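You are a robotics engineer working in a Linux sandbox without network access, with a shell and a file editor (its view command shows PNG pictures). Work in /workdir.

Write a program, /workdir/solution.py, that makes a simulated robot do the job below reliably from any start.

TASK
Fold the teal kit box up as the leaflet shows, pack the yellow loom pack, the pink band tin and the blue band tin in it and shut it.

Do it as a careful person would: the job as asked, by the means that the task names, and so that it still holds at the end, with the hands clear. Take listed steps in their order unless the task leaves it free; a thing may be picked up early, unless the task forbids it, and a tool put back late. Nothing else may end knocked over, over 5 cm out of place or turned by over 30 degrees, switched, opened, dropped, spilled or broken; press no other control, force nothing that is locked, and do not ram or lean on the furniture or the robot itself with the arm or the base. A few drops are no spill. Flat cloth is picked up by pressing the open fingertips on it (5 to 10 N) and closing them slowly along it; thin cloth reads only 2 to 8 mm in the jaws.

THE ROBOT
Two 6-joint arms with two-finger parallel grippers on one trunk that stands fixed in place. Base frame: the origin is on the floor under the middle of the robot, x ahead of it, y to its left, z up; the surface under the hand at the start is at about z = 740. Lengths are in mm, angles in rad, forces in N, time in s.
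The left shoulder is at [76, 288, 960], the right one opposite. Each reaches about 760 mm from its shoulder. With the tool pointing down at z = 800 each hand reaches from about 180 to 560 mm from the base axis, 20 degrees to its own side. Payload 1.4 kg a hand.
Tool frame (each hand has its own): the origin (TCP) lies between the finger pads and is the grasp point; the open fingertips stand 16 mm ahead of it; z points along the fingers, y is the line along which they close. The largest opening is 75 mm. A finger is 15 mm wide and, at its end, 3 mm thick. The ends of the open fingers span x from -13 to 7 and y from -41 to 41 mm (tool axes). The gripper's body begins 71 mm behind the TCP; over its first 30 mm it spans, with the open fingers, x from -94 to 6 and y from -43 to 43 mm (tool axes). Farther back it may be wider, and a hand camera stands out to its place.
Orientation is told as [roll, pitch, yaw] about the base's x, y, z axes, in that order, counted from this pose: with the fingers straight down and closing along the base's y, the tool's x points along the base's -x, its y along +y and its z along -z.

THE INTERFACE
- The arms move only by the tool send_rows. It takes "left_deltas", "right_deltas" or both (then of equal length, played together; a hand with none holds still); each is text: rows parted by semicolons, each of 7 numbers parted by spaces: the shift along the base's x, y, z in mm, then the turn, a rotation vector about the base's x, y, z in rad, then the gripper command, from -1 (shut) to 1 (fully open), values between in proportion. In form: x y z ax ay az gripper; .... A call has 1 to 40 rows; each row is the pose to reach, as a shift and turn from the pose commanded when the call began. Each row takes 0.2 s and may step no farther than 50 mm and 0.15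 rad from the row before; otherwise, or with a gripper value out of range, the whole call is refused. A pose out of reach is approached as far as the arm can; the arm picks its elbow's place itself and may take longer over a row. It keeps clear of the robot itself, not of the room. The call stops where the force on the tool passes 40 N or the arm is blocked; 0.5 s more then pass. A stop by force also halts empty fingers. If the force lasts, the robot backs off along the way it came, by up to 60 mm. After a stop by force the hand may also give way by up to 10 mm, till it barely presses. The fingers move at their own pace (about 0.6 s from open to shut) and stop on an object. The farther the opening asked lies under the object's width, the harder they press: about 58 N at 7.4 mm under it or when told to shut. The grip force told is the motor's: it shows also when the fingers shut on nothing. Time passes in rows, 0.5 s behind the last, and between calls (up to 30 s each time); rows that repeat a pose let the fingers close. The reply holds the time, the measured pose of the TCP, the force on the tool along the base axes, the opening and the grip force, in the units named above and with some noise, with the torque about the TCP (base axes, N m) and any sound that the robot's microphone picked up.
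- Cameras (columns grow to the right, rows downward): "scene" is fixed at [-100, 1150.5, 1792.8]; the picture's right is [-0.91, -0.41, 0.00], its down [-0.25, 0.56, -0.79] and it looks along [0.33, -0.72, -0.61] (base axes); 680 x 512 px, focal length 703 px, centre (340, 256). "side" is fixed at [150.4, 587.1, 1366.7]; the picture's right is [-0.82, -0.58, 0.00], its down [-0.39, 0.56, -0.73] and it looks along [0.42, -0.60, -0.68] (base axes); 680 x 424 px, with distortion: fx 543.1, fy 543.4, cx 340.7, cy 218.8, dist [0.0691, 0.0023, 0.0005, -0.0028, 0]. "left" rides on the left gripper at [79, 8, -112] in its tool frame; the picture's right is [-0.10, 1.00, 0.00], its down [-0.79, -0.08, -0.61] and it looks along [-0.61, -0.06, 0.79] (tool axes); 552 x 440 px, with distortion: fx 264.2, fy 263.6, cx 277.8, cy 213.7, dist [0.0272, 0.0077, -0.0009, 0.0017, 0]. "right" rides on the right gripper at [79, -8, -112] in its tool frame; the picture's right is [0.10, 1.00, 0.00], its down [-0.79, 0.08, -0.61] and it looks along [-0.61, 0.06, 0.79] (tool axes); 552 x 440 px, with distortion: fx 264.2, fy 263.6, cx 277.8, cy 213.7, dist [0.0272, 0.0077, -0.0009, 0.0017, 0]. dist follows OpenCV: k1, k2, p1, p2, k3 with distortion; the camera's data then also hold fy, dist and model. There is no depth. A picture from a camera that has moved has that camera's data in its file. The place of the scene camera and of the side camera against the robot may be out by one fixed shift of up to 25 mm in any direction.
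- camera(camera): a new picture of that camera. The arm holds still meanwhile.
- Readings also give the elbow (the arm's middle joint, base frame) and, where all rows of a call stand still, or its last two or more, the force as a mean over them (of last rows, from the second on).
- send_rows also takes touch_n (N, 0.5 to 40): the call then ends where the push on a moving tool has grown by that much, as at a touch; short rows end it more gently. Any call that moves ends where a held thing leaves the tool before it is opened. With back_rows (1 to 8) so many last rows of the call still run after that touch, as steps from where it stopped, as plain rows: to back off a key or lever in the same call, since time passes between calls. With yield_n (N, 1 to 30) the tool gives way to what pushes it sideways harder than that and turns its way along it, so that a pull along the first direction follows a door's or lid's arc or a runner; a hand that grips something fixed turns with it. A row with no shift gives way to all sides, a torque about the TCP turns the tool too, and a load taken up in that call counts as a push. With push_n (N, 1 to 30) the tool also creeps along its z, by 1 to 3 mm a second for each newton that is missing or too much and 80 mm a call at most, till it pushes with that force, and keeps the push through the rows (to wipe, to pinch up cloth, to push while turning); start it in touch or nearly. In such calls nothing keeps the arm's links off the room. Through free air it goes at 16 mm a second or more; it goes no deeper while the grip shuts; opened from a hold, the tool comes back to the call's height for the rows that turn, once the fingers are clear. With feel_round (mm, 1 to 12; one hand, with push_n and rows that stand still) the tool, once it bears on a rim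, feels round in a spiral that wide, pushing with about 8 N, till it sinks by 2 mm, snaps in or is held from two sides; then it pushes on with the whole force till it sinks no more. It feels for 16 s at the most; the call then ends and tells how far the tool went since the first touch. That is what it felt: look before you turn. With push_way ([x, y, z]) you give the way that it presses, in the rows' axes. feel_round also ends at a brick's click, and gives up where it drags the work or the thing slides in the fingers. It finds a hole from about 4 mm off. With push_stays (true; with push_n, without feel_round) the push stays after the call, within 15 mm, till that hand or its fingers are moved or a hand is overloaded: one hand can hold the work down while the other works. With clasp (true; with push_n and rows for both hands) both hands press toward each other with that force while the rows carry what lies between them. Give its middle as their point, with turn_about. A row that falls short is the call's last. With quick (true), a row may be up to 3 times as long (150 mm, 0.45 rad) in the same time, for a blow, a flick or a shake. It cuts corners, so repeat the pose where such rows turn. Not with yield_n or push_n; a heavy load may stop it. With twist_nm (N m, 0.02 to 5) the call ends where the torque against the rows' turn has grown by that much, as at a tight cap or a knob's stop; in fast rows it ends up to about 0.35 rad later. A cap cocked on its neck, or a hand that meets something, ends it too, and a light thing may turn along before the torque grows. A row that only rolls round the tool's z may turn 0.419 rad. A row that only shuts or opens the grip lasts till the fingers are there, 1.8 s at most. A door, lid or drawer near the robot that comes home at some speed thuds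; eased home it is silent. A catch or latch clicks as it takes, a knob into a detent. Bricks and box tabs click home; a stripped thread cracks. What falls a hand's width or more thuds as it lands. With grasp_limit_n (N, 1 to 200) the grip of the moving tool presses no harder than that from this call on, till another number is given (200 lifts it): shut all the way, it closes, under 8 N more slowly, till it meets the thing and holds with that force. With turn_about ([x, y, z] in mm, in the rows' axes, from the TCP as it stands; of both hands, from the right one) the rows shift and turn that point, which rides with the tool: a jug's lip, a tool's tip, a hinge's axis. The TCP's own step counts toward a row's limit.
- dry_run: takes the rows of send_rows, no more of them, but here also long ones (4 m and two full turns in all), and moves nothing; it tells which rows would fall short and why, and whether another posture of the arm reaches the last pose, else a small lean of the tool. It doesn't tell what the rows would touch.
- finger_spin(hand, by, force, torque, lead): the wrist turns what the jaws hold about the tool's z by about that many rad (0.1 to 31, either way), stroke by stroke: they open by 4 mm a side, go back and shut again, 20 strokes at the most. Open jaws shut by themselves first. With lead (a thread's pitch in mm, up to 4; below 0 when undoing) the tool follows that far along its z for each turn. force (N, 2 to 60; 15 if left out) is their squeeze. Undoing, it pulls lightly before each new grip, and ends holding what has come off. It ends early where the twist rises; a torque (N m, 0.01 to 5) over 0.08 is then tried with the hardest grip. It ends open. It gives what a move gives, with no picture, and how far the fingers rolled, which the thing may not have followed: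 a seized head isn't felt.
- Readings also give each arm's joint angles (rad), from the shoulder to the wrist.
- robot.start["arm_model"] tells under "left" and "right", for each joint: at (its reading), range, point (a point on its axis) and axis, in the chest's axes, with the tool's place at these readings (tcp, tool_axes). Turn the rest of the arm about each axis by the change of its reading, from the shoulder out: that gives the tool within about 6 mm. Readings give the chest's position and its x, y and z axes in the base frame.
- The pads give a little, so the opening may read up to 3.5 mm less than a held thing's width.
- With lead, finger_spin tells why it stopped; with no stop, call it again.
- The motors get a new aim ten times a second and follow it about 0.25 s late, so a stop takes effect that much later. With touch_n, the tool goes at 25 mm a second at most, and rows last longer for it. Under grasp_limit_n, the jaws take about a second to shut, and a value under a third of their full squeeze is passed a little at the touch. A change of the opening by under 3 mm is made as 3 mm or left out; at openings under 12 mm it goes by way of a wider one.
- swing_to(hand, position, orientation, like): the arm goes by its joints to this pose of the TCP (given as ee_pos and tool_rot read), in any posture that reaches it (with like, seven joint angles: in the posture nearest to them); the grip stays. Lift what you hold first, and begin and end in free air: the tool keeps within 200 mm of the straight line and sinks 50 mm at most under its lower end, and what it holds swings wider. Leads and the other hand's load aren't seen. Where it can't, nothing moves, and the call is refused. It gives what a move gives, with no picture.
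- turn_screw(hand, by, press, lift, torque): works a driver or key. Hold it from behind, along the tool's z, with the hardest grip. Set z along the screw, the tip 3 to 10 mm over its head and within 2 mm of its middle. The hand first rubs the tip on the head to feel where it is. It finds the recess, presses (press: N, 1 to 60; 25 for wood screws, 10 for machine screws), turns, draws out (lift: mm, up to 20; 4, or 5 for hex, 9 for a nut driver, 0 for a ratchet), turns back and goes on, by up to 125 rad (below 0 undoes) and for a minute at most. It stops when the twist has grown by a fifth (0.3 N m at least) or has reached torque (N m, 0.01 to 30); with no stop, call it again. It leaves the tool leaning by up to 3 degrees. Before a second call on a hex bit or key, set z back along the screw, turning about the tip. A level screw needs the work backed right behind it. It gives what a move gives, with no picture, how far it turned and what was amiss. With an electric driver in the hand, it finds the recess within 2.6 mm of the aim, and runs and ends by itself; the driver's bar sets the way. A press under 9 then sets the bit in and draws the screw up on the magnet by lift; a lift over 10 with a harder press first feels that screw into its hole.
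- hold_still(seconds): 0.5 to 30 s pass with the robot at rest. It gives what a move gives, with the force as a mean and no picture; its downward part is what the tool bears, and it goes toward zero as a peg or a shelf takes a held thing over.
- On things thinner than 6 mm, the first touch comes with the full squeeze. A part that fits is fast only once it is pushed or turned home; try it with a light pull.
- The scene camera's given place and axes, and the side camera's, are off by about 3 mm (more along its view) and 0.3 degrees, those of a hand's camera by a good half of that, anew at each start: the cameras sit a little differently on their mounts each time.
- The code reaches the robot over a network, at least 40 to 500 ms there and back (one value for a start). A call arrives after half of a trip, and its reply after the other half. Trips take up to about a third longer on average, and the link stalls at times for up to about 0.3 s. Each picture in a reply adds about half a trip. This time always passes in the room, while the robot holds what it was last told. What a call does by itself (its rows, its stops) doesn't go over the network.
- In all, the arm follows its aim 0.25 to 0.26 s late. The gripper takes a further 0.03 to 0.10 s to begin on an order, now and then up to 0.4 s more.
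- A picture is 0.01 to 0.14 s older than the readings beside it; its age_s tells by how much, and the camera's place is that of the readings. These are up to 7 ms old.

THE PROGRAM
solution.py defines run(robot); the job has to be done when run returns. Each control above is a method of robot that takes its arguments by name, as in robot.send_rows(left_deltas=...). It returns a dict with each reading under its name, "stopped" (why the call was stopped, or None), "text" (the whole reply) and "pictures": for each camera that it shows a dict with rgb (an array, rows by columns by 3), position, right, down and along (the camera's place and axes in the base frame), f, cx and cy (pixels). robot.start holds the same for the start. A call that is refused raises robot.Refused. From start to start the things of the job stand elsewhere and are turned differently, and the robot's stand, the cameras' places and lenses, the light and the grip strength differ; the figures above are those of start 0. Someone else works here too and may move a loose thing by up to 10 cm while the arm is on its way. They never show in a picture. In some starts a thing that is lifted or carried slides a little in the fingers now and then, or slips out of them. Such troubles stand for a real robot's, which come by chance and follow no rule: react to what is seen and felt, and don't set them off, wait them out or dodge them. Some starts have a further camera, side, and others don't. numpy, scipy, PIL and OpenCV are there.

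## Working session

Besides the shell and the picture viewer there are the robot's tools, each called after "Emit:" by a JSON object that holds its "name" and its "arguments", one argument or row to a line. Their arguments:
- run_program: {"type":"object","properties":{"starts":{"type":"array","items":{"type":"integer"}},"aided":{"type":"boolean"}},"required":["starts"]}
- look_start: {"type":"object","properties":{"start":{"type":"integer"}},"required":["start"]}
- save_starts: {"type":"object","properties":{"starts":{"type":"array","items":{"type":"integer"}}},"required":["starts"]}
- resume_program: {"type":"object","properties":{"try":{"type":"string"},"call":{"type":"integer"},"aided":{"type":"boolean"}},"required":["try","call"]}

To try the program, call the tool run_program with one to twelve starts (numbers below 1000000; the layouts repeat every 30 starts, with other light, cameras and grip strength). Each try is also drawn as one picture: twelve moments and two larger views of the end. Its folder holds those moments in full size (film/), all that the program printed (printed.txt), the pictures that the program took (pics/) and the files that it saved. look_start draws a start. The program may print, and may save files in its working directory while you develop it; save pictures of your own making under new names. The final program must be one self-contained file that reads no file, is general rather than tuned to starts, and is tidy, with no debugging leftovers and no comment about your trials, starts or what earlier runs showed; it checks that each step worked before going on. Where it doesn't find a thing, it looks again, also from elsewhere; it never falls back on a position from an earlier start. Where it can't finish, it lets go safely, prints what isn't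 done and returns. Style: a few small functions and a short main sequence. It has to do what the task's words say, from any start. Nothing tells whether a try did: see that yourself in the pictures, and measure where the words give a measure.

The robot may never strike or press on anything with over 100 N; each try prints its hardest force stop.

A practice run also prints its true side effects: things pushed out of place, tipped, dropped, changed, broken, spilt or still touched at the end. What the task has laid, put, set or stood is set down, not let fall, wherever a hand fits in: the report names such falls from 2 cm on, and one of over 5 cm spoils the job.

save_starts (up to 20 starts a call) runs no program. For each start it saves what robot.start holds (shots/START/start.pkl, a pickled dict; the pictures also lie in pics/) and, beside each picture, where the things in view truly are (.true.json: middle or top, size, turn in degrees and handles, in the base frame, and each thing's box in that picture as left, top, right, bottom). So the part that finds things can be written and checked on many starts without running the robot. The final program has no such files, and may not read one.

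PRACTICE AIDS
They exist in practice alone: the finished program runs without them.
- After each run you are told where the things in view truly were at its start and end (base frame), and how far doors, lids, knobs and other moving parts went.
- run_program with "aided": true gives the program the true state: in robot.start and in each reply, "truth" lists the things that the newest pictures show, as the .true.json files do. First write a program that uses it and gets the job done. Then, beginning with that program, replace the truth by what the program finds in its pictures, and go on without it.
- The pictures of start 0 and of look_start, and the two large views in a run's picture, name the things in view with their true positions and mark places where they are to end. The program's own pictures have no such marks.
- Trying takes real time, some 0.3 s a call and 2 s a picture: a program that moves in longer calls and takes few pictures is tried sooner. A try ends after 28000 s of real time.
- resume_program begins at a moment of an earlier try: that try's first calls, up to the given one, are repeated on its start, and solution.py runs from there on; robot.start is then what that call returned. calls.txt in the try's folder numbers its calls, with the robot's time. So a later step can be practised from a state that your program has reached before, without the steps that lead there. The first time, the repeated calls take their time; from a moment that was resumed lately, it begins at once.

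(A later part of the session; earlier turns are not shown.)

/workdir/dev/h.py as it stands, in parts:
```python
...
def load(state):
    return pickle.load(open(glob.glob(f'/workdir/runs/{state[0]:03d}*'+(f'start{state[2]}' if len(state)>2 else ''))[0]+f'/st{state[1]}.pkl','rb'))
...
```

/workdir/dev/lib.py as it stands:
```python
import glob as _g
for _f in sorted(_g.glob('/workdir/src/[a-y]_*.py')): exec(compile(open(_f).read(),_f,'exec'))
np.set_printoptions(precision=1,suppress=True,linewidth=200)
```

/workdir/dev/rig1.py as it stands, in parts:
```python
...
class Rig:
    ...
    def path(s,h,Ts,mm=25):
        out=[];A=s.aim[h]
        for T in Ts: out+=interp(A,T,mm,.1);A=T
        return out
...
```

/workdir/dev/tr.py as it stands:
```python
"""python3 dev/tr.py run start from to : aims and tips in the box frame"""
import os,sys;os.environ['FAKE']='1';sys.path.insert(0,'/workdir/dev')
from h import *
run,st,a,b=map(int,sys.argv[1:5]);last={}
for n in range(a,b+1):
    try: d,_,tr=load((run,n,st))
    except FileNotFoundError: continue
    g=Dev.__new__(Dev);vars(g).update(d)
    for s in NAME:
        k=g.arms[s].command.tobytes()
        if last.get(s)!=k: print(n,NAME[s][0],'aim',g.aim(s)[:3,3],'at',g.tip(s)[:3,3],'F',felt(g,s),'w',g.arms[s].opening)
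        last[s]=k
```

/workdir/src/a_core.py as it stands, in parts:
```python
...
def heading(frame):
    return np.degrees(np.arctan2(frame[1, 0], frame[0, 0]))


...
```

Emit:
{"name": "run_program", "arguments": {
  "starts": [0,20,21,27,35,44],
  "aided": true
}}

```text
start 0: the program crashed; ended at 315 s after 262 calls; force stops 0; side effects: kit box front is still touched; kit box right front ear is still touched; picture: runs/102_start0/film.png
truly, at the start (base frame, mm): teal kit box middle [397.0, 58.0, 741.0], turned -69.0 degrees; yellow loom pack middle [430.0, -267.0, 759.0], turned -157.0 degrees; teal kit box inside top [401.0, 59.0, 742.0], turned -69.0 degrees; pink band tin middle [371.0, -130.0, 759.0], turned -157.0 degrees; blue band tin middle [401.0, -199.0, 759.0], turned -157.0 degrees; teal kit box front wall middle [326.0, 31.0, 741.0], turned to 0.0 degrees (shut 90.0, open 0.0); party goods board middle [401.0, -198.0, 745.0], turned -157.0 degrees; teal kit box left front ear middle [290.0, 129.0, 741.0], turned to 0.0 degrees (shut 90.0, open 0.0); teal kit box left outer wall middle [357.0, 161.0, 741.0], turned to -0.0 degrees (shut 90.0, open 0.0); teal kit box left wall top middle [347.0, 187.0, 741.0], turned to 0.0 degrees (shut 90.0, open 0.0); teal kit box left inner wall middle [338.0, 212.0, 741.0], turned to 0.0 degrees (shut 90.0, open 0.0); teal kit box right front ear middle [365.0, -67.0, 741.0], turned to -0.1 degrees (shut 90.0, open 0.0); teal kit box back wall middle [468.0, 85.0, 741.0], turned to -0.1 degrees (shut 90.0, open 0.0); teal kit box left back ear middle [429.0, 183.0, 741.0], turned to 0.0 degrees (shut 90.0, open 0.0); teal kit box right inner wall middle [456.0, -96.0, 741.0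], turned to -0.0 degrees (shut 90.0, open 0.0); teal kit box right outer wall middle [437.0, -46.0, 741.0], turned to -0.1 degrees (shut 90.0, open 0.0)
truly, at the end (base frame, mm): teal kit box middle [382.0, 130.0, 741.0], turned -80.0 degrees; yellow loom pack middle [430.0, -265.0, 758.0], turned -157.0 degrees; teal kit box inside top [386.0, 131.0, 742.0], turned -80.0 degrees; pink band tin middle [371.0, -127.0, 757.0], turned -157.0 degrees; blue band tin middle [401.0, -196.0, 757.0], turned -157.0 degrees; teal kit box right front ear middle [368.0, 44.0, 765.0], turned to 91.2 degrees (shut 90.0, open 0.0); teal kit box right outer wall middle [402.0, 21.0, 743.0], turned to 4.1 degrees (shut 90.0, open 0.0); teal kit box right back ear middle [428.0, 51.0, 766.0], turned to 83.6 degrees (shut 90.0, open 0.0); teal kit box left front ear middle [326.0, 224.0, 765.0], turned to 34.6 degrees (shut 90.0, open 0.0); teal kit box front wall middle [332.0, 121.0, 766.0], turned to 89.1 degrees (shut 90.0, open 0.0); teal kit box right wall top middle [406.0, -5.0, 746.0], turned to 33.0 degrees (shut 90.0, open 0.0); teal kit box right inner wall middle [410.0, -26.0, 762.0], turned to -1.0 degrees (shut 90.0, open 0.0); teal kit box left outer wall middle [363.0, 240.0, 741.0], turned to 0.9 degrees (shut 90.0, open 0.0); teal kit box right lid wing middle [458.0, 46.0, 842.0], turned to 0.1 degrees (shut 90.0, open 0.0); teal kit box back wall middle [434.0, 140.0, 766.0], turned to 85.6 degrees (shut 90.0, open 0.0); teal kit box left wall top middle [358.0, 267.0, 742.0], turned to 0.9 degrees (shut 90.0, open 0.0)
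truly, parts that move: teal kit box front wall turns from 90 (shut) to 0 (open) degrees: 0 at the start, -0.1 to 90.6 on the way, 89.1 at the end; teal kit box left front ear turns from 90 (shut) to 0 (open) degrees: 0 at the start, 0 to 85.2 on the way, 34.6 at the end; teal kit box left outer wall turns from 90 (shut) to 0 (open) degrees: -0 at the start, -0.1 to 2.9 on the way, 0.9 at the end; teal kit box left wall top turns from 90 (shut) to 0 (open) degrees: 0 at the start, -0.2 to 0.9 on the way, 0.9 at the end; teal kit box left inner wall turns from 90 (shut) to 0 (open) degrees: 0 at the start, -0.3 to 0.2 on the way, 0.1 at the end; teal kit box right front ear turns from 90 (shut) to 0 (open) degrees: -0.1 at the start, -0.1 to 146.7 on the way, 91.2 at the end; teal kit box back wall turns from 90 (shut) to 0 (open) degrees: -0.1 at the start, -0.1 to 159 on the way, 85.6 at the end; teal kit box left back ear turns from 90 (shut) to 0 (open) degrees: 0 at the start, -49.3 to 0 on the way, -25.5 at the end
calibrated -1 9 1.3
calibrated 1 9 1.3
   look (-1,) 321 {} [63] box [3. 5. 0.] 0 tilt 0 
still [ 0.4 -0.4  0. ]
yell 0.84 pink 0.65 blue 0.58 [66] > free_blank
   look (-1,) 349 {} [83] box [-0.  0.  0.] 0 tilt 0 
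   look (-1,) 357 {} [100] box [1. 1. 0.] 0 tilt 0 
[101] box [1. 1. 0.] 0 tilt 0 
[103] > bring
   look (-1,) 337 {} [114] box [0. 0. 0.] 0 tilt 0 
[114] > start_back_wall
[159] box [ 1. -2.  0.] 1 tilt 0 bw=35 llw=46
[159] > start_front_wall
[194] box [-1. -2.  0.] 0 tilt 0 bw=32 fw=21 lfe=45
[194] > fold_back_wall
[217] box [-2. -2.  0.] 0 tilt 0 lbe=-25 llw=35 rbe=-25
   look (-1, 'front', 'back') 260 {'fw': 19, 'bw': 91} [220] box [-3.  0.  0.] 0 tilt 0 lfe=34 llw=38 rbe=-25
[220] > raise_front_wall
[235] box [-4.  5.  0.] -1 tilt 0 bw=90 fw=88 lfe=35 rbe=-25
[241] > fold_front_ear 1
[248] box [-5.  6.  0.] -1 tilt 0 bw=84 fw=88 lfe=35 rbe=84 rfe=78
[248] > roll_side 1
Traceback (most recent call last):
  File "solution.py", line 10, in run
    raise_walls(g,g.free);y=np.clip(g.free+165,60,120);make_side(g,RIGHT,y);make_side(g,LEFT,y);make_lid(g,y);pack(g);close(g)
                                                       ~~~~~~~~~^^^^^^^^^^^
  File "/workdir/dev/h.py", line 127, in w
    r=f(g,*a,**k)
  File "/workdir/src/y_main.py", line 22, in make_side
    roll_side(rig, side)
    ~~~~~~~~~^^^^^^^^^^^
  File "/workdir/dev/h.py", line 127, in w
    r=f(g,*a,**k)
  File "/workdir/src/f_sides.py", line 52, in roll_side
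    raise Trouble("a side wall did not roll over")
lib.Trouble: a side wall did not roll over

start 20: the program crashed; ended at 286 s after 230 calls; force stops 0; side effects: kit box is still touched; picture: runs/102_start20/film.png
truly, at the start (base frame, mm): teal kit box middle [298.0, 108.0, 741.0], turned -56.0 degrees; yellow loom pack middle [430.0, -170.0, 758.0], turned -65.0 degrees; teal kit box inside top [301.0, 110.0, 742.0], turned -56.0 degrees; pink band tin middle [294.0, -234.0, 757.0], turned -65.0 degrees; blue band tin middle [362.0, -202.0, 757.0], turned -65.0 degrees; teal kit box front wall middle [235.0, 65.0, 741.0], turned to 0.0 degrees (shut 90.0, open 0.0); teal kit box right front ear middle [295.0, -21.0, 741.0], turned to -0.0 degrees (shut 90.0, open 0.0); teal kit box right outer wall middle [360.0, 16.0, 741.0], turned to -0.0 degrees (shut 90.0, open 0.0); party goods board middle [362.0, -202.0, 744.0], turned -65.0 degrees; teal kit box right wall top middle [375.0, -7.0, 741.0], turned to -0.0 degrees (shut 90.0, open 0.0); teal kit box right inner wall middle [390.0, -29.0, 741.0], turned to -0.0 degrees (shut 90.0, open 0.0); teal kit box back wall middle [361.0, 150.0, 741.0], turned to -0.0 degrees (shut 90.0, open 0.0); teal kit box left front ear middle [177.0, 153.0, 741.0], turned to -0.0 degrees (shut 90.0, open 0.0); teal kit box right back ear middle [418.0, 62.0, 741.0], turned to 0.0 degrees (shut 90.0, open 0.0); teal kit box left outer wall middle [236.0, 200.0, 741.0], turned to -0.0 degrees (shut 90.0, open 0.0); teal kit box left wall top middle [220.0, 222.0, 741.0], turned to -0.0 degrees (shut 90.0, open 0.0)
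truly, at the end (base frame, mm): teal kit box middle [381.0, 97.0, 741.0], turned -79.0 degrees; yellow loom pack middle [430.0, -170.0, 758.0], turned -65.0 degrees; teal kit box inside top [385.0, 98.0, 742.0], turned -79.0 degrees; pink band tin middle [294.0, -234.0, 757.0], turned -65.0 degrees; blue band tin middle [362.0, -202.0, 757.0], turned -65.0 degrees; teal kit box right outer wall middle [402.0, -12.0, 741.0], turned to 0.1 degrees (shut 90.0, open 0.0); teal kit box left front ear middle [288.0, 186.0, 741.0], turned to -0.0 degrees (shut 90.0, open 0.0); teal kit box right wall top middle [407.0, -39.0, 741.0], turned to 0.0 degrees (shut 90.0, open 0.0); teal kit box front wall middle [306.0, 83.0, 741.0], turned to 0.2 degrees (shut 90.0, open 0.0); teal kit box right front ear middle [328.0, -21.0, 741.0], turned to 0.1 degrees (shut 90.0, open 0.0); teal kit box left outer wall middle [360.0, 206.0, 741.0], turned to -0.0 degrees (shut 90.0, open 0.0); teal kit box right back ear middle [470.0, 7.0, 754.0], turned to 0.1 degrees (shut 90.0, open 0.0); teal kit box right inner wall middle [412.0, -65.0, 741.0], turned to 0.0 degrees (shut 90.0, open 0.0); teal kit box left wall top middle [355.0, 233.0, 741.0], turned to 0.1 degrees (shut 90.0, open 0.0); teal kit box back wall middle [452.0, 110.0, 755.0], turned to 32.8 degrees (shut 90.0, open 0.0); teal kit box left inner wall middle [350.0, 259.0, 741.0], turned to 0.1 degrees (shut 90.0, open 0.0)
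truly, parts that move: teal kit box front wall turns from 90 (shut) to 0 (open) degrees: 0 at the start, 0 to 1.4 on the way, 0.2 at the end; teal kit box right front ear turns from 90 (shut) to 0 (open) degrees: -0 at the start, -0 to 0.1 on the way, 0.1 at the end; teal kit box right outer wall turns from 90 (shut) to 0 (open) degrees: -0 at the start, -0 to 0.2 on the way, 0.1 at the end; teal kit box right wall top turns from 90 (shut) to 0 (open) degrees: -0 at the start, -0 to -0 on the way, 0 at the end; teal kit box right inner wall turns from 90 (shut) to 0 (open) degrees: -0 at the start, -0 to -0 on the way, 0 at the end; teal kit box back wall turns from 90 (shut) to 0 (open) degrees: -0 at the start, -0 to 79.9 on the way, 32.8 at the end; teal kit box left front ear turns from 90 (shut) to 0 (open) degrees: -0 at the start, -0 to 1.1 on the way, -0 at the end; teal kit box right back ear turns from 90 (shut) to 0 (open) degrees: 0 at the start, 0 to 0.1 on the way, 0.1 at the end
calibrated -1 9 1.8
calibrated 1 9 1.1
   look (-1,) 281 {} [63] box [-3.  7.  0.] 1 tilt 0 
still [ 2.4 -1.5  0. ]
yell 0.88 pink 0.3 blue 0.59 pink 0.3 pink 0.3 pink 0.69 [75] > free_blank
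[76] box [0. 0. 0.] 0 tilt 0 
[78] > bring
   look (-1,) 304 {} [89] box [2. 1. 0.] 0 tilt 0 
   look (-1,) 312 {} [100] box [2. 1. 0.] -1 tilt 0 
   look (-1,) 308 {} [111] box [2. 2. 0.] 0 tilt 0 
[111] > start_back_wall
[156] box [ 3. -2.  0.] 1 tilt 0 bw=34 llw=48
[156] > start_front_wall
Traceback (most recent call last):
  File "solution.py", line 10, in run
    raise_walls(g,g.free);y=np.clip(g.free+165,60,120);make_side(g,RIGHT,y);make_side(g,LEFT,y);make_lid(g,y);pack(g);close(g)
    ~~~~~~~~~~~^^^^^^^^^^
  File "/workdir/dev/h.py", line 127, in w
    r=f(g,*a,**k)
  File "/workdir/src/y_main.py", line 10, in raise_walls
    start_front_wall(rig)
    ~~~~~~~~~~~~~~~~^^^^^
  File "/workdir/dev/h.py", line 127, in w
    r=f(g,*a,**k)
  File "/workdir/src/e_walls.py", line 78, in start_front_wall
    flip(rig, 83.3, -70, 46.5, grip)
    ~~~~^^^^^^^^^^^^^^^^^^^^^^^^^^^^
  File "/workdir/dev/h.py", line 127, in w
    r=f(g,*a,**k)
  File "/workdir/src/e_walls.py", line 41, in flip
    raise Trouble("a flap did not come off the table")
lib.Trouble: a flap did not come off the table

start 21: the program ran to its end; ended at 683 s after 433 calls; force stops 0; side effects: none; picture: runs/102_start21/film.png
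truly, at the start (base frame, mm): teal kit box middle [343.0, 281.0, 741.0], turned -101.0 degrees; yellow loom pack middle [436.0, -40.0, 758.0], turned -41.0 degrees; teal kit box inside top [347.0, 281.0, 742.0], turned -101.0 degrees; pink band tin middle [338.0, -153.0, 757.0], turned -41.0 degrees; blue band tin middle [387.0, -96.0, 757.0], turned -41.0 degrees; teal kit box front wall middle [269.0, 296.0, 741.0], turned to 0.0 degrees (shut 90.0, open 0.0); teal kit box right front ear middle [250.0, 193.0, 741.0], turned to -0.0 degrees (shut 90.0, open 0.0); teal kit box right outer wall middle [322.0, 173.0, 741.0], turned to -0.0 degrees (shut 90.0, open 0.0); teal kit box right wall top middle [316.0, 146.0, 741.0], turned to -0.0 degrees (shut 90.0, open 0.0); teal kit box back wall middle [418.0, 267.0, 741.0], turned to -0.0 degrees (shut 90.0, open 0.0); teal kit box left front ear middle [291.0, 399.0, 741.0], turned to -0.0 degrees (shut 90.0, open 0.0); teal kit box right back ear middle [396.0, 164.0, 741.0], turned to 0.0 degrees (shut 90.0, open 0.0); teal kit box right inner wall middle [311.0, 120.0, 741.0], turned to -0.0 degrees (shut 90.0, open 0.0); teal kit box left outer wall middle [365.0, 390.0, 741.0], turned to -0.0 degrees (shut 90.0, open 0.0); teal kit box left wall top middle [370.0, 417.0, 741.0], turned to -0.0 degrees (shut 90.0, open 0.0); teal kit box left back ear middle [437.0, 370.0, 741.0], turned to 0.0 degrees (shut 90.0, open 0.0)
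truly, at the end (base frame, mm): teal kit box middle [397.0, 122.0, 741.0], turned -88.0 degrees; yellow loom pack middle [395.0, 122.0, 752.0], turned 2.0 degrees; teal kit box inside top [401.0, 122.0, 742.0], turned -88.0 degrees; pink band tin middle [392.0, 166.0, 751.0], turned 81.0 degrees; blue band tin middle [395.0, 74.0, 751.0], turned 66.0 degrees; party goods board middle [387.0, -98.0, 744.0], turned -41.0 degrees; teal kit box right wall top middle [399.0, 38.0, 791.0], turned to 94.7 degrees (shut 90.0, open 0.0); teal kit box left wall top middle [394.0, 205.0, 791.0], turned to 94.9 degrees (shut 90.0, open 0.0); teal kit box right front ear middle [370.0, 37.0, 765.0], turned to 89.4 degrees (shut 90.0, open 0.0); teal kit box left front ear middle [365.0, 204.0, 765.0], turned to 89.4 degrees (shut 90.0, open 0.0); teal kit box right outer wall middle [399.0, 36.0, 766.0], turned to 89.5 degrees (shut 90.0, open 0.0); teal kit box left outer wall middle [394.0, 208.0, 766.0], turned to 89.5 degrees (shut 90.0, open 0.0); teal kit box right inner wall middle [399.0, 41.0, 766.0], turned to 84.4 degrees (shut 90.0, open 0.0); teal kit box right lid wing middle [398.0, 46.0, 771.0], turned to 96.2 degrees (shut 90.0, open 0.0); teal kit box left lid wing middle [393.0, 198.0, 771.0], turned to 94.3 degrees (shut 90.0, open 0.0); teal kit box left inner wall middle [394.0, 203.0, 766.0], turned to 84.2 degrees (shut 90.0, open 0.0)
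truly, parts that move: teal kit box front wall turns from 90 (shut) to 0 (open) degrees: 0 at the start, 0 to 90.6 on the way, 89.3 at the end; teal kit box right front ear turns from 90 (shut) to 0 (open) degrees: -0 at the start, -0 to 172 on the way, 89.4 at the end; teal kit box right outer wall turns from 90 (shut) to 0 (open) degrees: -0 at the start, -0.2 to 90.5 on the way, 89.5 at the end; teal kit box right wall top turns from 90 (shut) to 0 (open) degrees: -0 at the start, -0.4 to 97 on the way, 94.7 at the end; teal kit box back wall turns from 90 (shut) to 0 (open) degrees: -0 at the start, -0 to 156.3 on the way, 91.2 at the end; teal kit box left front ear turns from 90 (shut) to 0 (open) degrees: -0 at the start, -0 to 172 on the way, 89.4 at the end; teal kit box right back ear turns from 90 (shut) to 0 (open) degrees: 0 at the start, -39.5 to 166.6 on the way, 89.5 at the end; teal kit box right inner wall turns from 90 (shut) to 0 (open) degrees: -0 at the start, -0 to 102.6 on the way, 84.4 at the end
calibrated -1 9 2.6
calibrated 1 9 2.4
   look (-1,) 335 {} [63] box [-4. -2.  0.] 1 tilt 0 
still [ 1.5 -0.6  0. ]
yell 0.76 pink 0.69 blue 0.62 [66] > free_blank
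[67] box [0. 0. 0.] 0 tilt 0 
[69] > bring
   look (-1,) 325 {} [80] box [ 1. -0.  0.] -1 tilt 0 
[80] > start_back_wall
[125] box [ 2. -3.  0.] 0 tilt 0 bw=34 llw=46
[125] > start_front_wall
   ! 153 the left forearm leant on something, up to 4 N
[160] box [ 2. -3.  0.] 0 tilt 0 bw=25 fw=20 lfe=46
[160] > fold_back_wall
[183] box [ 0. -4.  0.] 0 tilt 0 lbe=-18 llw=38 rbe=-18
   look (-1, 'front', 'back') 261 {'fw': 21, 'bw': 95} [186] box [ 1. -1.  0.] 0 tilt 0 l=3 lfe=35 llw=40 rbe=-18
[186] > raise_front_wall
[201] box [1. 4. 0.] -2 tilt 0 bw=91 fw=88 l=3 lfe=35 llw=40 rbe=-18
[207] > fold_front_ear 1
[214] box [1. 4. 0.] -1 tilt 0 fw=88 l=3 lfe=35 rbe=88 rfe=92
[214] > roll_side 1
   ! 232 heard: click
[235] box [-1.  5.  0.] 0 tilt 0 fw=90 lfe=35 rbe=89 rfe=89 riw=84 row=90 rwt=95
[235] > lock_side 1
[244] box [-1.  5.  0.] 0 tilt 0 bw=88 fw=90 lbe=-18 lfe=35 llw=40 rwt=95
   look (1,) 203 {} [249] box [1. 2. 0.] -1 tilt 0 lbe=-18 lfe=35 llw=40 rfe=89 rwt=95
[263] > fold_front_ear -1
[270] box [-2. -1.  0.] 0 tilt 0 fw=90 lbe=89 lfe=92 llw=72 rbe=89 rfe=89 riw=84 row=89 rwt=95
[270] > roll_side -1
   ! 286 heard: click
[289] box [ 2. -0.  1.] 0 tilt 1 fw=90 lbe=89 lfe=89 liw=84 llw=86 low=90 lwt=95 rfe=89 riw=84 row=90 rwt=95
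[289] > lock_side -1
[298] box [ 2. -0.  0.] 0 tilt 0 bw=89 fw=90 l=-3 llw=86 lwt=95 rbe=89 rfe=89 riw=84 row=90 rwt=95
[298] > crease_wing -1
[307] box [ 1. -0.  0.] 0 tilt 0 bw=90 fw=90 lbe=89 llw=96 lwt=95 rbe=89 rfe=89 riw=84 row=89 rwt=95
   look (-1,) 248 {} [314] box [ 2. -0.  0.] 0 tilt 0 l=-3 lfe=89 llw=96 lwt=95 rfe=89 riw=84 row=90 rwt=95
[328] > crease_wing 1
[337] box [ 2. -1.  0.] 0 tilt 0 bw=90 fw=90 lbe=89 lfe=89 liw=84 llw=96 low=90 lwt=95 rbe=89 rlw=96 rwt=95
[337] > fold_tuck
[344] box [ 1. -0.  0.] 0 tilt 0 bw=89 fw=90 l=-44 lbe=89 lfe=89 liw=84 llw=96 low=90 lwt=95 rlw=96 tf=72
   look (1, 'lid') 249 {'l': -55} [349] box [1. 2. 0.] 0 tilt 0 lbe=89 lfe=89 liw=84 llw=96 low=90 lwt=95 rfe=89 riw=84 rlw=96 row=90 rwt=95
yell 0.83 pink 0.7 blue 0.63 yell 0.88 pink 0.78 blue 0.71    look (-1,) 308 {} [406] box [ 0. -0.  0.] -1 tilt 0 lfe=89 liw=84 llw=94 lwt=95 rbe=89 rfe=89 riw=84 rlw=96 row=90 rwt=95
[414] > shut_lid
[431] box [ 1. -2.  0.] 1 tilt 0 bw=91 fw=89 l=90 lwt=95 rbe=90 rfe=89 riw=84 rlw=96 row=90 rwt=95 tf=89

start 27: the program crashed; ended at 253 s after 233 calls; force stops 0; side effects: kit box is still touched; picture: runs/102_start27/film.png
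truly, at the start (base frame, mm): teal kit box middle [404.0, 126.0, 741.0], turned -92.0 degrees; yellow loom pack middle [371.0, -232.0, 758.0], turned 163.0 degrees; teal kit box inside top [408.0, 126.0, 742.0], turned -92.0 degrees; pink band tin middle [414.0, -88.0, 759.0], turned 163.0 degrees; blue band tin middle [393.0, -160.0, 759.0], turned 163.0 degrees; party goods board middle [393.0, -160.0, 745.0], turned 163.0 degrees; teal kit box front wall middle [328.0, 129.0, 741.0], turned to 0.0 degrees (shut 90.0, open 0.0); teal kit box right front ear middle [325.0, 24.0, 741.0], turned to -0.0 degrees (shut 90.0, open 0.0); teal kit box right inner wall middle [397.0, -38.0, 741.0], turned to -0.1 degrees (shut 90.0, open 0.0); teal kit box left front ear middle [334.0, 235.0, 741.0], turned to -0.0 degrees (shut 90.0, open 0.0); teal kit box right wall top middle [398.0, -12.0, 741.0], turned to -0.1 degrees (shut 90.0, open 0.0); teal kit box right outer wall middle [399.0, 16.0, 741.0], turned to 0.0 degrees (shut 90.0, open 0.0); teal kit box left outer wall middle [408.0, 237.0, 741.0], turned to -0.0 degrees (shut 90.0, open 0.0); teal kit box back wall middle [480.0, 123.0, 741.0], turned to -0.0 degrees (shut 90.0, open 0.0); teal kit box left wall top middle [409.0, 265.0, 741.0], turned to 0.0 degrees (shut 90.0, open 0.0); teal kit box right back ear middle [474.0, 18.0, 741.0], turned to -0.0 degrees (shut 90.0, open 0.0)
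truly, at the end (base frame, mm): teal kit box middle [371.0, 179.0, 741.0], turned -74.0 degrees; yellow loom pack middle [372.0, -230.0, 758.0], turned 162.0 degrees; teal kit box inside top [375.0, 181.0, 742.0], turned -74.0 degrees; pink band tin middle [418.0, -87.0, 757.0], turned 163.0 degrees; blue band tin middle [395.0, -159.0, 757.0], turned 162.0 degrees; teal kit box left front ear middle [270.0, 261.0, 741.0], turned to 0.8 degrees (shut 90.0, open 0.0); teal kit box right outer wall middle [401.0, 73.0, 741.0], turned to 0.2 degrees (shut 90.0, open 0.0); teal kit box right wall top middle [408.0, 46.0, 741.0], turned to 0.1 degrees (shut 90.0, open 0.0); teal kit box left outer wall middle [340.0, 286.0, 741.0], turned to -0.0 degrees (shut 90.0, open 0.0); teal kit box right front ear middle [328.0, 58.0, 741.0], turned to 0.5 degrees (shut 90.0, open 0.0); teal kit box right back ear middle [468.0, 97.0, 753.0], turned to 0.1 degrees (shut 90.0, open 0.0); teal kit box left wall top middle [333.0, 312.0, 741.0], turned to 0.1 degrees (shut 90.0, open 0.0); teal kit box front wall middle [298.0, 159.0, 741.0], turned to 0.2 degrees (shut 90.0, open 0.0); teal kit box right inner wall middle [416.0, 21.0, 741.0], turned to -0.0 degrees (shut 90.0, open 0.0); teal kit box back wall middle [440.0, 199.0, 754.0], turned to 30.9 degrees (shut 90.0, open 0.0); teal kit box left inner wall middle [326.0, 338.0, 741.0], turned to 0.1 degrees (shut 90.0, open 0.0)
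truly, parts that move: teal kit box front wall turns from 90 (shut) to 0 (open) degrees: 0 at the start, 0 to 1.5 on the way, 0.2 at the end; teal kit box right front ear turns from 90 (shut) to 0 (open) degrees: -0 at the start, -0 to 0.6 on the way, 0.5 at the end; teal kit box right inner wall turns from 90 (shut) to 0 (open) degrees: -0.1 at the start, -0.1 to -0 on the way, -0 at the end; teal kit box left front ear turns from 90 (shut) to 0 (open) degrees: -0 at the start, -0.1 to 1.2 on the way, 0.8 at the end; teal kit box right wall top turns from 90 (shut) to 0 (open) degrees: -0.1 at the start, -0.1 to 0.1 on the way, 0.1 at the end; teal kit box right outer wall turns from 90 (shut) to 0 (open) degrees: 0 at the start, 0 to 0.7 on the way, 0.2 at the end; teal kit box left outer wall turns from 90 (shut) to 0 (open) degrees: -0 at the start, -0.1 to 0.1 on the way, -0 at the end; teal kit box back wall turns from 90 (shut) to 0 (open) degrees: -0 at the start, -0.1 to 77.6 on the way, 30.9 at the end
calibrated -1 9 1.7
calibrated 1 9 1.4
   look (-1,) 324 {} [63] box [-2. -1.  0.] 0 tilt 0 
still [ 0.9 -0.5  0. ]
yell 0.84 pink 0.66 blue 0.53 [66] > free_blank
   look (-1,) 389 {} [83] box [-1.  1.  0.] 0 tilt 0 
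   look (-1,) 366 {} [100] box [-0.  0.  0.] 0 tilt 0 
[101] box [-0.  0.  0.] 0 tilt 0 
[103] > bring
   look (-1,) 334 {} [114] box [-1.  1.  0.] -1 tilt 0 
[114] > start_back_wall
[159] box [ 1. -4.  0.] 2 tilt 0 bw=32 llw=46
[159] > start_front_wall
Traceback (most recent call last):
  File "solution.py", line 10, in run
    raise_walls(g,g.free);y=np.clip(g.free+165,60,120);make_side(g,RIGHT,y);make_side(g,LEFT,y);make_lid(g,y);pack(g);close(g)
    ~~~~~~~~~~~^^^^^^^^^^
  File "/workdir/dev/h.py", line 127, in w
    r=f(g,*a,**k)
  File "/workdir/src/y_main.py", line 10, in raise_walls
    start_front_wall(rig)
    ~~~~~~~~~~~~~~~~^^^^^
  File "/workdir/dev/h.py", line 127, in w
    r=f(g,*a,**k)
  File "/workdir/src/e_walls.py", line 78, in start_front_wall
    flip(rig, 83.3, -70, 46.5, grip)
    ~~~~^^^^^^^^^^^^^^^^^^^^^^^^^^^^
  File "/workdir/dev/h.py", line 127, in w
    r=f(g,*a,**k)
  File "/workdir/src/e_walls.py", line 41, in flip
    raise Trouble("a flap did not come off the table")
lib.Trouble: a flap did not come off the table

start 35: the program crashed; ended at 344 s after 279 calls; force stops 0; side effects: kit box front is still touched; kit box right front ear is still touched; picture: runs/102_start35/film.png
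truly, at the start (base frame, mm): teal kit box middle [448.0, 177.0, 741.0], turned -78.0 degrees; yellow loom pack middle [628.0, -120.0, 758.0], turned -20.0 degrees; teal kit box inside top [452.0, 178.0, 742.0], turned -78.0 degrees; pink band tin middle [577.0, -261.0, 757.0], turned -20.0 degrees; blue band tin middle [602.0, -190.0, 757.0], turned -20.0 degrees; teal kit box front wall middle [374.0, 162.0, 741.0], turned to 0.0 degrees (shut 90.0, open 0.0); teal kit box left front ear middle [354.0, 265.0, 741.0], turned to -0.0 degrees (shut 90.0, open 0.0); teal kit box right front ear middle [396.0, 59.0, 741.0], turned to -0.0 degrees (shut 90.0, open 0.0); teal kit box left outer wall middle [426.0, 286.0, 741.0], turned to -0.0 degrees (shut 90.0, open 0.0); teal kit box right outer wall middle [470.0, 68.0, 741.0], turned to -0.0 degrees (shut 90.0, open 0.0); teal kit box left wall top middle [420.0, 312.0, 741.0], turned to -0.0 degrees (shut 90.0, open 0.0); teal kit box right wall top middle [475.0, 41.0, 741.0], turned to -0.0 degrees (shut 90.0, open 0.0); teal kit box left inner wall middle [415.0, 339.0, 741.0], turned to -0.0 degrees (shut 90.0, open 0.0); teal kit box right inner wall middle [481.0, 15.0, 741.0], turned to -0.0 degrees (shut 90.0, open 0.0); teal kit box back wall middle [522.0, 192.0, 741.0], turned to -0.0 degrees (shut 90.0, open 0.0); teal kit box left back ear middle [500.0, 295.0, 741.0], turned to 0.0 degrees (shut 90.0, open 0.0)
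truly, at the end (base frame, mm): teal kit box middle [406.0, 138.0, 741.0], turned -75.0 degrees; yellow loom pack middle [628.0, -120.0, 758.0], turned -20.0 degrees; teal kit box inside top [410.0, 139.0, 742.0], turned -75.0 degrees; pink band tin middle [577.0, -261.0, 757.0], turned -20.0 degrees; blue band tin middle [602.0, -190.0, 757.0], turned -20.0 degrees; teal kit box right front ear middle [399.0, 50.0, 765.0], turned to 91.2 degrees (shut 90.0, open 0.0); teal kit box right outer wall middle [435.0, 31.0, 743.0], turned to 5.0 degrees (shut 90.0, open 0.0); teal kit box right back ear middle [458.0, 63.0, 766.0], turned to 83.2 degrees (shut 90.0, open 0.0); teal kit box left front ear middle [343.0, 226.0, 765.0], turned to 35.5 degrees (shut 90.0, open 0.0); teal kit box front wall middle [357.0, 125.0, 766.0], turned to 88.8 degrees (shut 90.0, open 0.0); teal kit box right wall top middle [441.0, 5.0, 747.0], turned to 33.0 degrees (shut 90.0, open 0.0); teal kit box right inner wall middle [447.0, -16.0, 763.0], turned to -1.0 degrees (shut 90.0, open 0.0); teal kit box left outer wall middle [378.0, 245.0, 741.0], turned to 0.9 degrees (shut 90.0, open 0.0); teal kit box right lid wing middle [489.0, 60.0, 842.0], turned to 0.1 degrees (shut 90.0, open 0.0); teal kit box left wall top middle [371.0, 272.0, 742.0], turned to 0.9 degrees (shut 90.0, open 0.0); teal kit box back wall middle [458.0, 151.0, 766.0], turned to 85.4 degrees (shut 90.0, open 0.0)
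truly, parts that move: teal kit box front wall turns from 90 (shut) to 0 (open) degrees: 0 at the start, 0 to 91.1 on the way, 88.8 at the end; teal kit box left front ear turns from 90 (shut) to 0 (open) degrees: -0 at the start, -0 to 89.7 on the way, 35.5 at the end; teal kit box right front ear turns from 90 (shut) to 0 (open) degrees: -0 at the start, -1 to 145.6 on the way, 91.2 at the end; teal kit box left outer wall turns from 90 (shut) to 0 (open) degrees: -0 at the start, -0.1 to 3 on the way, 0.9 at the end; teal kit box right outer wall turns from 90 (shut) to 0 (open) degrees: -0 at the start, -0 to 5.7 on the way, 5 at the end; teal kit box left wall top turns from 90 (shut) to 0 (open) degrees: -0 at the start, -0 to 0.9 on the way, 0.9 at the end; teal kit box right wall top turns from 90 (shut) to 0 (open) degrees: -0 at the start, -0.3 to 33 on the way, 33 at the end; teal kit box left inner wall turns from 90 (shut) to 0 (open) degrees: -0 at the start, -0.1 to 0.6 on the way, 0.6 at the end
calibrated -1 9 1.6
calibrated 1 9 1.4
   look (-1,) 372 {} [63] box [-0. -1.  0.] 1 tilt 0 
still [ 0.7 -0.7  0. ]
yell 0.6 pink 0.83 blue 0.64 yell 0.79 [69] > free_blank
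[70] box [-0.  0.  0.] 0 tilt 0 
[72] > bring
   look (-1,) 331 {} [83] box [-1. -0.  0.] 0 tilt 0 
[83] > start_back_wall
[128] box [ 1. -3.  0.] 1 tilt 0 bw=34 llw=45
[128] > start_front_wall
[211] box [-7. -5.  0.] 3 tilt 0 bw=32 fw=21 lfe=47
[211] > fold_back_wall
[234] box [-8. -4.  0.] 3 tilt 0 lbe=-24 llw=35 rbe=-24
   look (-1, 'front', 'back') 237 {'fw': 20, 'bw': 92} [237] box [-1. -1.  0.] 0 tilt 0 lbe=-24 lfe=35 llw=40 rbe=-24
[237] > raise_front_wall
[252] box [-3.  7.  0.] 0 tilt 0 bw=90 fw=88 lfe=36 rbe=-24
[258] > fold_front_ear 1
[265] box [-3.  8.  0.] 0 tilt 0 fw=88 lfe=36 rbe=83 rfe=79
[265] > roll_side 1
Traceback (most recent call last):
  File "solution.py", line 10, in run
    raise_walls(g,g.free);y=np.clip(g.free+165,60,120);make_side(g,RIGHT,y);make_side(g,LEFT,y);make_lid(g,y);pack(g);close(g)
                                                       ~~~~~~~~~^^^^^^^^^^^
  File "/workdir/dev/h.py", line 127, in w
    r=f(g,*a,**k)
  File "/workdir/src/y_main.py", line 22, in make_side
    roll_side(rig, side)
    ~~~~~~~~~^^^^^^^^^^^
  File "/workdir/dev/h.py", line 127, in w
    r=f(g,*a,**k)
  File "/workdir/src/f_sides.py", line 52, in roll_side
    raise Trouble("a side wall did not roll over")
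lib.Trouble: a side wall did not roll over

start 44: the program crashed; ended at 220 s after 201 calls; force stops 0; side effects: kit box is still touched; picture: runs/102_start44/film.png
truly, at the start (base frame, mm): teal kit box middle [350.0, 238.0, 741.0], turned -121.0 degrees; yellow loom pack middle [446.0, -214.0, 758.0], turned -146.0 degrees; teal kit box inside top [354.0, 236.0, 742.0], turned -121.0 degrees; pink band tin middle [362.0, -90.0, 757.0], turned -146.0 degrees; blue band tin middle [404.0, -152.0, 757.0], turned -146.0 degrees; teal kit box right front ear middle [233.0, 185.0, 741.0], turned to -0.0 degrees (shut 90.0, open 0.0); teal kit box right outer wall middle [294.0, 142.0, 741.0], turned to -0.0 degrees (shut 90.0, open 0.0); teal kit box right wall top middle [280.0, 119.0, 741.0], turned to -0.0 degrees (shut 90.0, open 0.0); teal kit box right inner wall middle [266.0, 96.0, 741.0], turned to -0.0 degrees (shut 90.0, open 0.0); teal kit box front wall middle [285.0, 276.0, 741.0], turned to 0.0 degrees (shut 90.0, open 0.0); teal kit box right back ear middle [361.0, 109.0, 741.0], turned to 0.0 degrees (shut 90.0, open 0.0); teal kit box back wall middle [416.0, 199.0, 741.0], turned to -0.0 degrees (shut 90.0, open 0.0); teal kit box right lid wing middle [433.0, 78.0, 741.0], turned to 0.0 degrees (shut 90.0, open 0.0); teal kit box left front ear middle [340.0, 366.0, 741.0], turned to -0.0 degrees (shut 90.0, open 0.0); teal kit box left outer wall middle [407.0, 333.0, 741.0], turned to -0.0 degrees (shut 90.0, open 0.0); teal kit box lid middle [480.0, 161.0, 741.0], turned to -0.0 degrees (shut 90.0, open 0.0)
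truly, at the end (base frame, mm): teal kit box middle [363.0, 174.0, 741.0], turned -74.0 degrees; yellow loom pack middle [446.0, -214.0, 758.0], turned -146.0 degrees; teal kit box inside top [367.0, 175.0, 742.0], turned -74.0 degrees; pink band tin middle [362.0, -90.0, 757.0], turned -146.0 degrees; blue band tin middle [404.0, -152.0, 757.0], turned -146.0 degrees; teal kit box right outer wall middle [394.0, 68.0, 741.0], turned to 0.2 degrees (shut 90.0, open 0.0); teal kit box back wall middle [412.0, 188.0, 766.0], turned to 91.0 degrees (shut 90.0, open 0.0); teal kit box right back ear middle [449.0, 91.0, 765.0], turned to -21.3 degrees (shut 90.0, open 0.0); teal kit box left lid wing middle [373.0, 271.0, 842.0], turned to 46.6 degrees (shut 90.0, open 0.0); teal kit box right wall top middle [402.0, 41.0, 741.0], turned to -0.2 degrees (shut 90.0, open 0.0); teal kit box right front ear middle [323.0, 52.0, 749.0], turned to 0.8 degrees (shut 90.0, open 0.0); teal kit box front wall middle [292.0, 153.0, 750.0], turned to 20.5 degrees (shut 90.0, open 0.0); teal kit box tuck flap middle [410.0, 187.0, 913.0], turned to 0.1 degrees (shut 90.0, open 0.0); teal kit box right lid wing middle [438.0, 96.0, 843.0], turned to 0.1 degrees (shut 90.0, open 0.0); teal kit box lid middle [411.0, 188.0, 841.0], turned to -0.2 degrees (shut 90.0, open 0.0); teal kit box right inner wall middle [410.0, 16.0, 741.0], turned to 0.4 degrees (shut 90.0, open 0.0)
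truly, parts that move: teal kit box right front ear turns from 90 (shut) to 0 (open) degrees: -0 at the start, -0 to 0.8 on the way, 0.8 at the end; teal kit box right outer wall turns from 90 (shut) to 0 (open) degrees: -0 at the start, -0 to 2.2 on the way, 0.2 at the end; teal kit box right wall top turns from 90 (shut) to 0 (open) degrees: -0 at the start, -0.4 to 0.4 on the way, -0.2 at the end; teal kit box right inner wall turns from 90 (shut) to 0 (open) degrees: -0 at the start, -0 to 0.6 on the way, 0.4 at the end; teal kit box front wall turns from 90 (shut) to 0 (open) degrees: 0 at the start, 0 to 46.3 on the way, 20.5 at the end; teal kit box right back ear turns from 90 (shut) to 0 (open) degrees: 0 at the start, -44.3 to 0.1 on the way, -21.3 at the end; teal kit box back wall turns from 90 (shut) to 0 (open) degrees: -0 at the start, -0 to 158 on the way, 91 at the end; teal kit box right lid wing turns from 90 (shut) to 0 (open) degrees: 0 at the start, 0 to 0.1 on the way, 0.1 at the end
calibrated -1 9 1.5
calibrated 1 9 1.2
   look (-1,) 336 {} [63] box [-7.  2.  0.] 0 tilt 0 
still [ 0.7 -0.8  0. ]
yell 0.84 pink 0.63 blue 0.59 [66] > free_blank
[67] box [0. 0. 0.] 0 tilt 0 
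[69] > bring
   look (-1,) 324 {} [80] box [0. 0. 0.] 0 tilt 0 
   look (-1,) 329 {} [91] box [1. 1. 0.] 0 tilt 0 
[91] > start_back_wall
[136] box [ 4. -3.  0.] 2 tilt 0 bw=33 llw=46
[136] > start_front_wall
[171] box [ 1. -3.  0.] 2 tilt 0 bw=28 fw=21 lfe=46
[171] > fold_back_wall
[194] box [ 1. -3.  0.] 2 tilt 0 lbe=-21 llw=36 rbe=-21
   look (-1, 'front', 'back') 262 {'fw': 22, 'bw': 91} [197] box [0. 0. 0.] 0 tilt 0 lbe=-21 llw=47 rbe=-21
[197] > raise_front_wall
Traceback (most recent call last):
  File "solution.py", line 10, in run
    raise_walls(g,g.free);y=np.clip(g.free+165,60,120);make_side(g,RIGHT,y);make_side(g,LEFT,y);make_lid(g,y);pack(g);close(g)
    ~~~~~~~~~~~^^^^^^^^^^
  File "/workdir/dev/h.py", line 127, in w
    r=f(g,*a,**k)
  File "/workdir/src/y_main.py", line 13, in raise_walls
    raise_front_wall(rig)
    ~~~~~~~~~~~~~~~~^^^^^
  File "/workdir/dev/h.py", line 127, in w
    r=f(g,*a,**k)
  File "/workdir/src/e_walls.py", line 114, in raise_front_wall
    rig.move(LEFT, (shift(z=55) @ pad(15, 62), 36), pad(15, 62), step=20, wait=0)
    ~~~~~~~~^^^^^^^^^^^^^^^^^^^^^^^^^^^^^^^^^^^^^^^^^^^^^^^^^^^^^^^^^^^^^^^^^^^^^
  File "/workdir/src/a_core.py", line 244, in move
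    self.together({side: keys}, step, wait, **options)
    ~~~~~~~~~~~~~^^^^^^^^^^^^^^^^^^^^^^^^^^^^^^^^^^^^^
  File "/workdir/dev/h.py", line 36, in together
    save(g);Rig.together(g,*a,**k);save(g)
            ~~~~~~~~~~~~^^^^^^^^^^
  File "/workdir/src/a_core.py", line 250, in together
    rows = [row for goals in zip(*keys.values()) for row in self.leg(arms, goals, step)]
                                                            ~~~~~~~~^^^^^^^^^^^^^^^^^^^
  File "/workdir/src/a_core.py", line 274, in leg
    arm.plan(blend(arm.aim, target, 1 / left), arm.push + (push - arm.push) / left)
    ~~~~~~~~^^^^^^^^^^^^^^^^^^^^^^^^^^^^^^^^^^^^^^^^^^^^^^^^^^^^^^^^^^^^^^^^^^^^^^^
  File "/workdir/src/a_core.py", line 183, in plan
    raise Trouble(f"the {self.name} hand cannot reach far enough")
lib.Trouble: the left hand cannot reach far enough
```

```bash
cd /workdir && cat > dev/bx.py <<'E'
"""python3 dev/bx.py run start from to : the estimated and true box pose whenever it changes"""
import os,sys;os.environ['FAKE']='1';sys.path.insert(0,'/workdir/dev')
from h import *
run,st,a,b=map(int,sys.argv[1:5]);last=None
for n in range(a,b+1):
    try: d,_,tr=load((run,n,st))
    except FileNotFoundError: continue
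    B=d['box'];t=tr['teal kit box'];k=(*B[:2,3].round(1),round(heading(B)+90,1),*t['centre'][:2],t['yaw']+90)
    if k!=last: print(n,'est',*k[:3],'true',*k[3:])
    last=k
E
python3 dev/bx.py 102 44 60 205; python3 dev/tr.py 102 44 197 205;  python3 dev/bx.py 102 20 111 230;  python3 dev/tr.py 102 20 156 182 | cut -c1-110; python3 dev/tr.py 102 0 220 262 | cut -c1-110
```

```text
60 est 343.6 234.2 -31.2 true 350.0 238.0 -31.0
63 est 344.3 233.4 -31.4 true 350.0 238.0 -31.0
75 est 325.0 180.0 9.0 true 350.0 238.0 -31.0
80 est 322.9 188.8 0.3 true 329.0 193.0 1.0
86 est 325.0 180.0 9.0 true 329.0 193.0 1.0
91 est 326.1 182.9 4.9 true 333.0 187.0 5.0
103 est 326.2 182.3 4.9 true 333.0 187.0 5.0
113 est 326.1 182.8 4.9 true 333.0 187.0 5.0
125 est 381.0 177.5 7.7 true 333.0 187.0 5.0
136 est 381.0 177.5 7.7 true 385.0 178.0 10.0
146 est 381.7 172.8 7.7 true 385.0 178.0 10.0
156 est 381.6 173.4 7.7 true 385.0 178.0 10.0
171 est 381.6 173.4 7.7 true 385.0 177.0 10.0
197 est 356.6 169.5 15.7 true 363.0 174.0 16.0
197 l aim [ 80.   7. 165.] at [ 79.3   7.1 164.6] F [ 0.3 -0.2  0.3] w 0.0
197 r aim [171.   -1.6  68.9] at [171.1  -2.7  68.2] F [0.  0.  0.2] w 64.1
199 r aim [56.   9.  16.5] at [56.4  9.  17.9] F [ 0.   0.2 -0.4] w 42.9
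201 r aim [56.   9.   4.5] at [55.1  5.4  3. ] F [  0.2   0.6 -14.7] w 42.9
111 est 279.9 116.6 14.8 true 286.0 121.0 15.0
123 est 279.9 116.7 14.8 true 286.0 121.0 15.0
133 est 279.8 117.0 14.8 true 286.0 121.0 15.0
145 est 381.0 99.7 4.6 true 286.0 121.0 15.0
156 est 381.0 99.7 4.6 true 384.0 103.0 6.0
166 est 381.1 98.4 4.6 true 384.0 103.0 6.0
176 est 381.1 99.1 4.6 true 384.0 103.0 6.0
190 est 381.5 94.2 4.6 true 384.0 103.0 6.0
200 est 382.1 86.2 4.6 true 384.0 103.0 6.0
214 est 382.7 78.2 4.6 true 384.0 103.0 6.0
224 est 383.4 70.3 4.6 true 384.0 103.0 6.0
156 l aim [106.9  89.4 117. ] at [106.8  90.6 115.8] F [ 0.2 -1.3  1.5] w 49.8
156 r aim [ 60.  -10.    4.2] at [ 63.7 -13.2   1.2] F [ -0.3  -0.  -17.5] w 63.9
158 l aim [125.  20. 110.] at [124.7  19.4 109.1] F [ 0.2 -0.1  0.4] w 49.8
160 l aim [112.4 -70.   52.8] at [112.  -69.3  52.4] F [0.2 0.1 0.4] w 55.8
162 l aim [112.4 -70.   14.8] at [112.3 -70.2  15.3] F [ 0.   0.1 -0.7] w 55.8
164 l aim [110.4 -70.    1.8] at [111.5 -70.2   3.4] F [-0.3  0.3 -4.4] w 55.8
166 l aim [103.7 -70.    3.4] at [ 99.4 -69.2   4.1] F [-9.2  0.3 -2. ] w 56.4
166 r aim [ 58.7 -10.    4.2] at [ 59.  -13.3   2.3] F [ -4.6  -0.1 -17. ] w 63.9
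168 l aim [ 95.3 -70.   28.1] at [ 51.6 -57.2  35.2] F [-0.4  0.  -0.2] w 55.8
168 r aim [ 58.7 -10.    4.2] at [ 59.3 -13.4   2.2] F [ -4.3  -0.1 -17. ] w 63.9
170 l aim [102.4 -70.   24.8] at [101.2 -69.5  23.7] F [ 0.4 -0.2  1.3] w 55.8
170 r aim [ 58.7 -10.    4.2] at [ 62.3 -13.4   1.1] F [ -0.2  -0.1 -17.4] w 63.9
172 l aim [112.4 -70.   14.8] at [111.5 -70.6  14.5] F [ 0.3 -0.   0.3] w 55.8
174 l aim [110.4 -70.    1.8] at [110.6 -70.    3.3] F [-0.2 -0.  -3.8] w 55.8
176 l aim [101.6 -70.    3.3] at [ 99.4 -69.7   3.8] F [-6.5  0.3 -2.4] w 56.1
176 r aim [ 59.4 -10.    4.2] at [ 60.8 -13.8   1.8] F [ -3.2  -0.1 -17.1] w 63.9
178 l aim [ 95.3 -70.   28. ] at [ 63.8 -59.9  33.2] F [-0.4 -0.3 -0.2] w 55.8
178 r aim [ 59.4 -10.    4.2] at [ 60.7 -13.7   1.9] F [ -3.1  -0.1 -17.2] w 63.9
180 l aim [ 70.2 -70.   38.5] at [ 61.3 -67.1  40.3] F [ 0.   0.1 -0.7] w 55.8
180 r aim [ 59.4 -10.    4.2] at [ 62.3 -14.    1.2] F [ -0.9  -0.1 -17.3] w 63.9
182 l aim [ 83.3 -77.   22. ] at [ 82.7 -78.2  21.2] F [ 0.4 -0.1  0.9] w 0.0
182 r aim [ 59.4 -10.    4.2] at [ 63.3 -13.2   1.1] F [ -0.4  -0.  -17.5] w 63.9
220 l aim [ 92.1 -17.4 165. ] at [ 91.4 -19.4 163.5] F [ 0.4 -0.   0.8] w 0.0
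220 r aim [158.7  -5.6  68.9] at [158.9  -5.3  66.2] F [ 0.4 -0.2  1.1] w 64.2
222 r aim [56.   9.  16.5] at [56.9  8.8 16.3] F [ 0.2 -0.3  0.2] w 43.8
224 r aim [56.   9.   4.5] at [56.1  6.3  3.2] F [  0.1   0.7 -15. ] w 43.6
226 l aim [ 53.1 -93.6  10. ] at [ 52.1 -95.1  10. ] F [ 0.4 -0.3  0.2] w 36.1
228 l aim [ 51.  -33.1  35.2] at [ 48.4 -31.5  37.5] F [ 0.1  2.4 -0.8] w 36.3
230 l aim [ 50. -51.  33.] at [ 48. -47.  35.] F [ 0.2 -0.3  0.2] w 1.3
232 l aim [ 50. -51.  33.] at [ 51.4 -47.8  32.9] F [ -0.3  -0.3 -14.7] w 1.3
234 r aim [56.  -7.7 68.1] at [57.1 -6.5 66.2] F [ 0.1 -0.8  1.1] w 43.8
237 r aim [114. 100.  14.] at [114.6 100.8  14.7] F [-0.2  0.1 -0.5] w 0.0
239 r aim [47. 38.  9.] at [48.2 41.1 11.1] F [ 0.   0.6 -0.1] w 0.0
241 r aim [65.  0. 65.] at [65.3 -1.  62.7] F [ 0.7 -0.5  0.9] w 0.0
243 r aim [112. -95.  22.] at [112.5 -93.7  22.7] F [-0.3 -0.1 -1. ] w 0.0
245 r aim [ 42. -35.  22.] at [ 49.4 -29.3  20.6] F [-1.4 -1.9 -0.8] w 0.0
247 r aim [ 70. -15.  75.] at [ 70.  -16.2  72.9] F [0.1 0.2 0.8] w 0.0
250 r aim [205.  -4.   8.] at [203.7  -1.2  13.3] F [-0.3  0.1 -1.3] w 0.0
252 l aim [ 53.  -51.   41.9] at [ 52.5 -50.3  42.3] F [ 0.5 -0.4  1. ] w 1.3
254 r aim [178.  -4.   7.] at [177.7  -4.2   7.9] F [ 0.2 -0.3  0.1] w 0.0
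256 l aim [ 50. -51.  33.] at [ 51.7 -50.9  32.8] F [ -0.7   0.1 -15.5] w 1.3
258 r aim [95.2 -4.  81.4] at [89.6 -4.9 84.4] F [ 0.3 -0.3 -0.2] w 0.0
260 r aim [75.9 -4.  22.3] at [80.5 -9.2 15.9] F [-0.2 -0.  -0.1] w 24.2
262 r aim [84. -4. 22.] at [80.9 -6.  18.4] F [ 0.6 -0.7 -0.6] w 1.1
```

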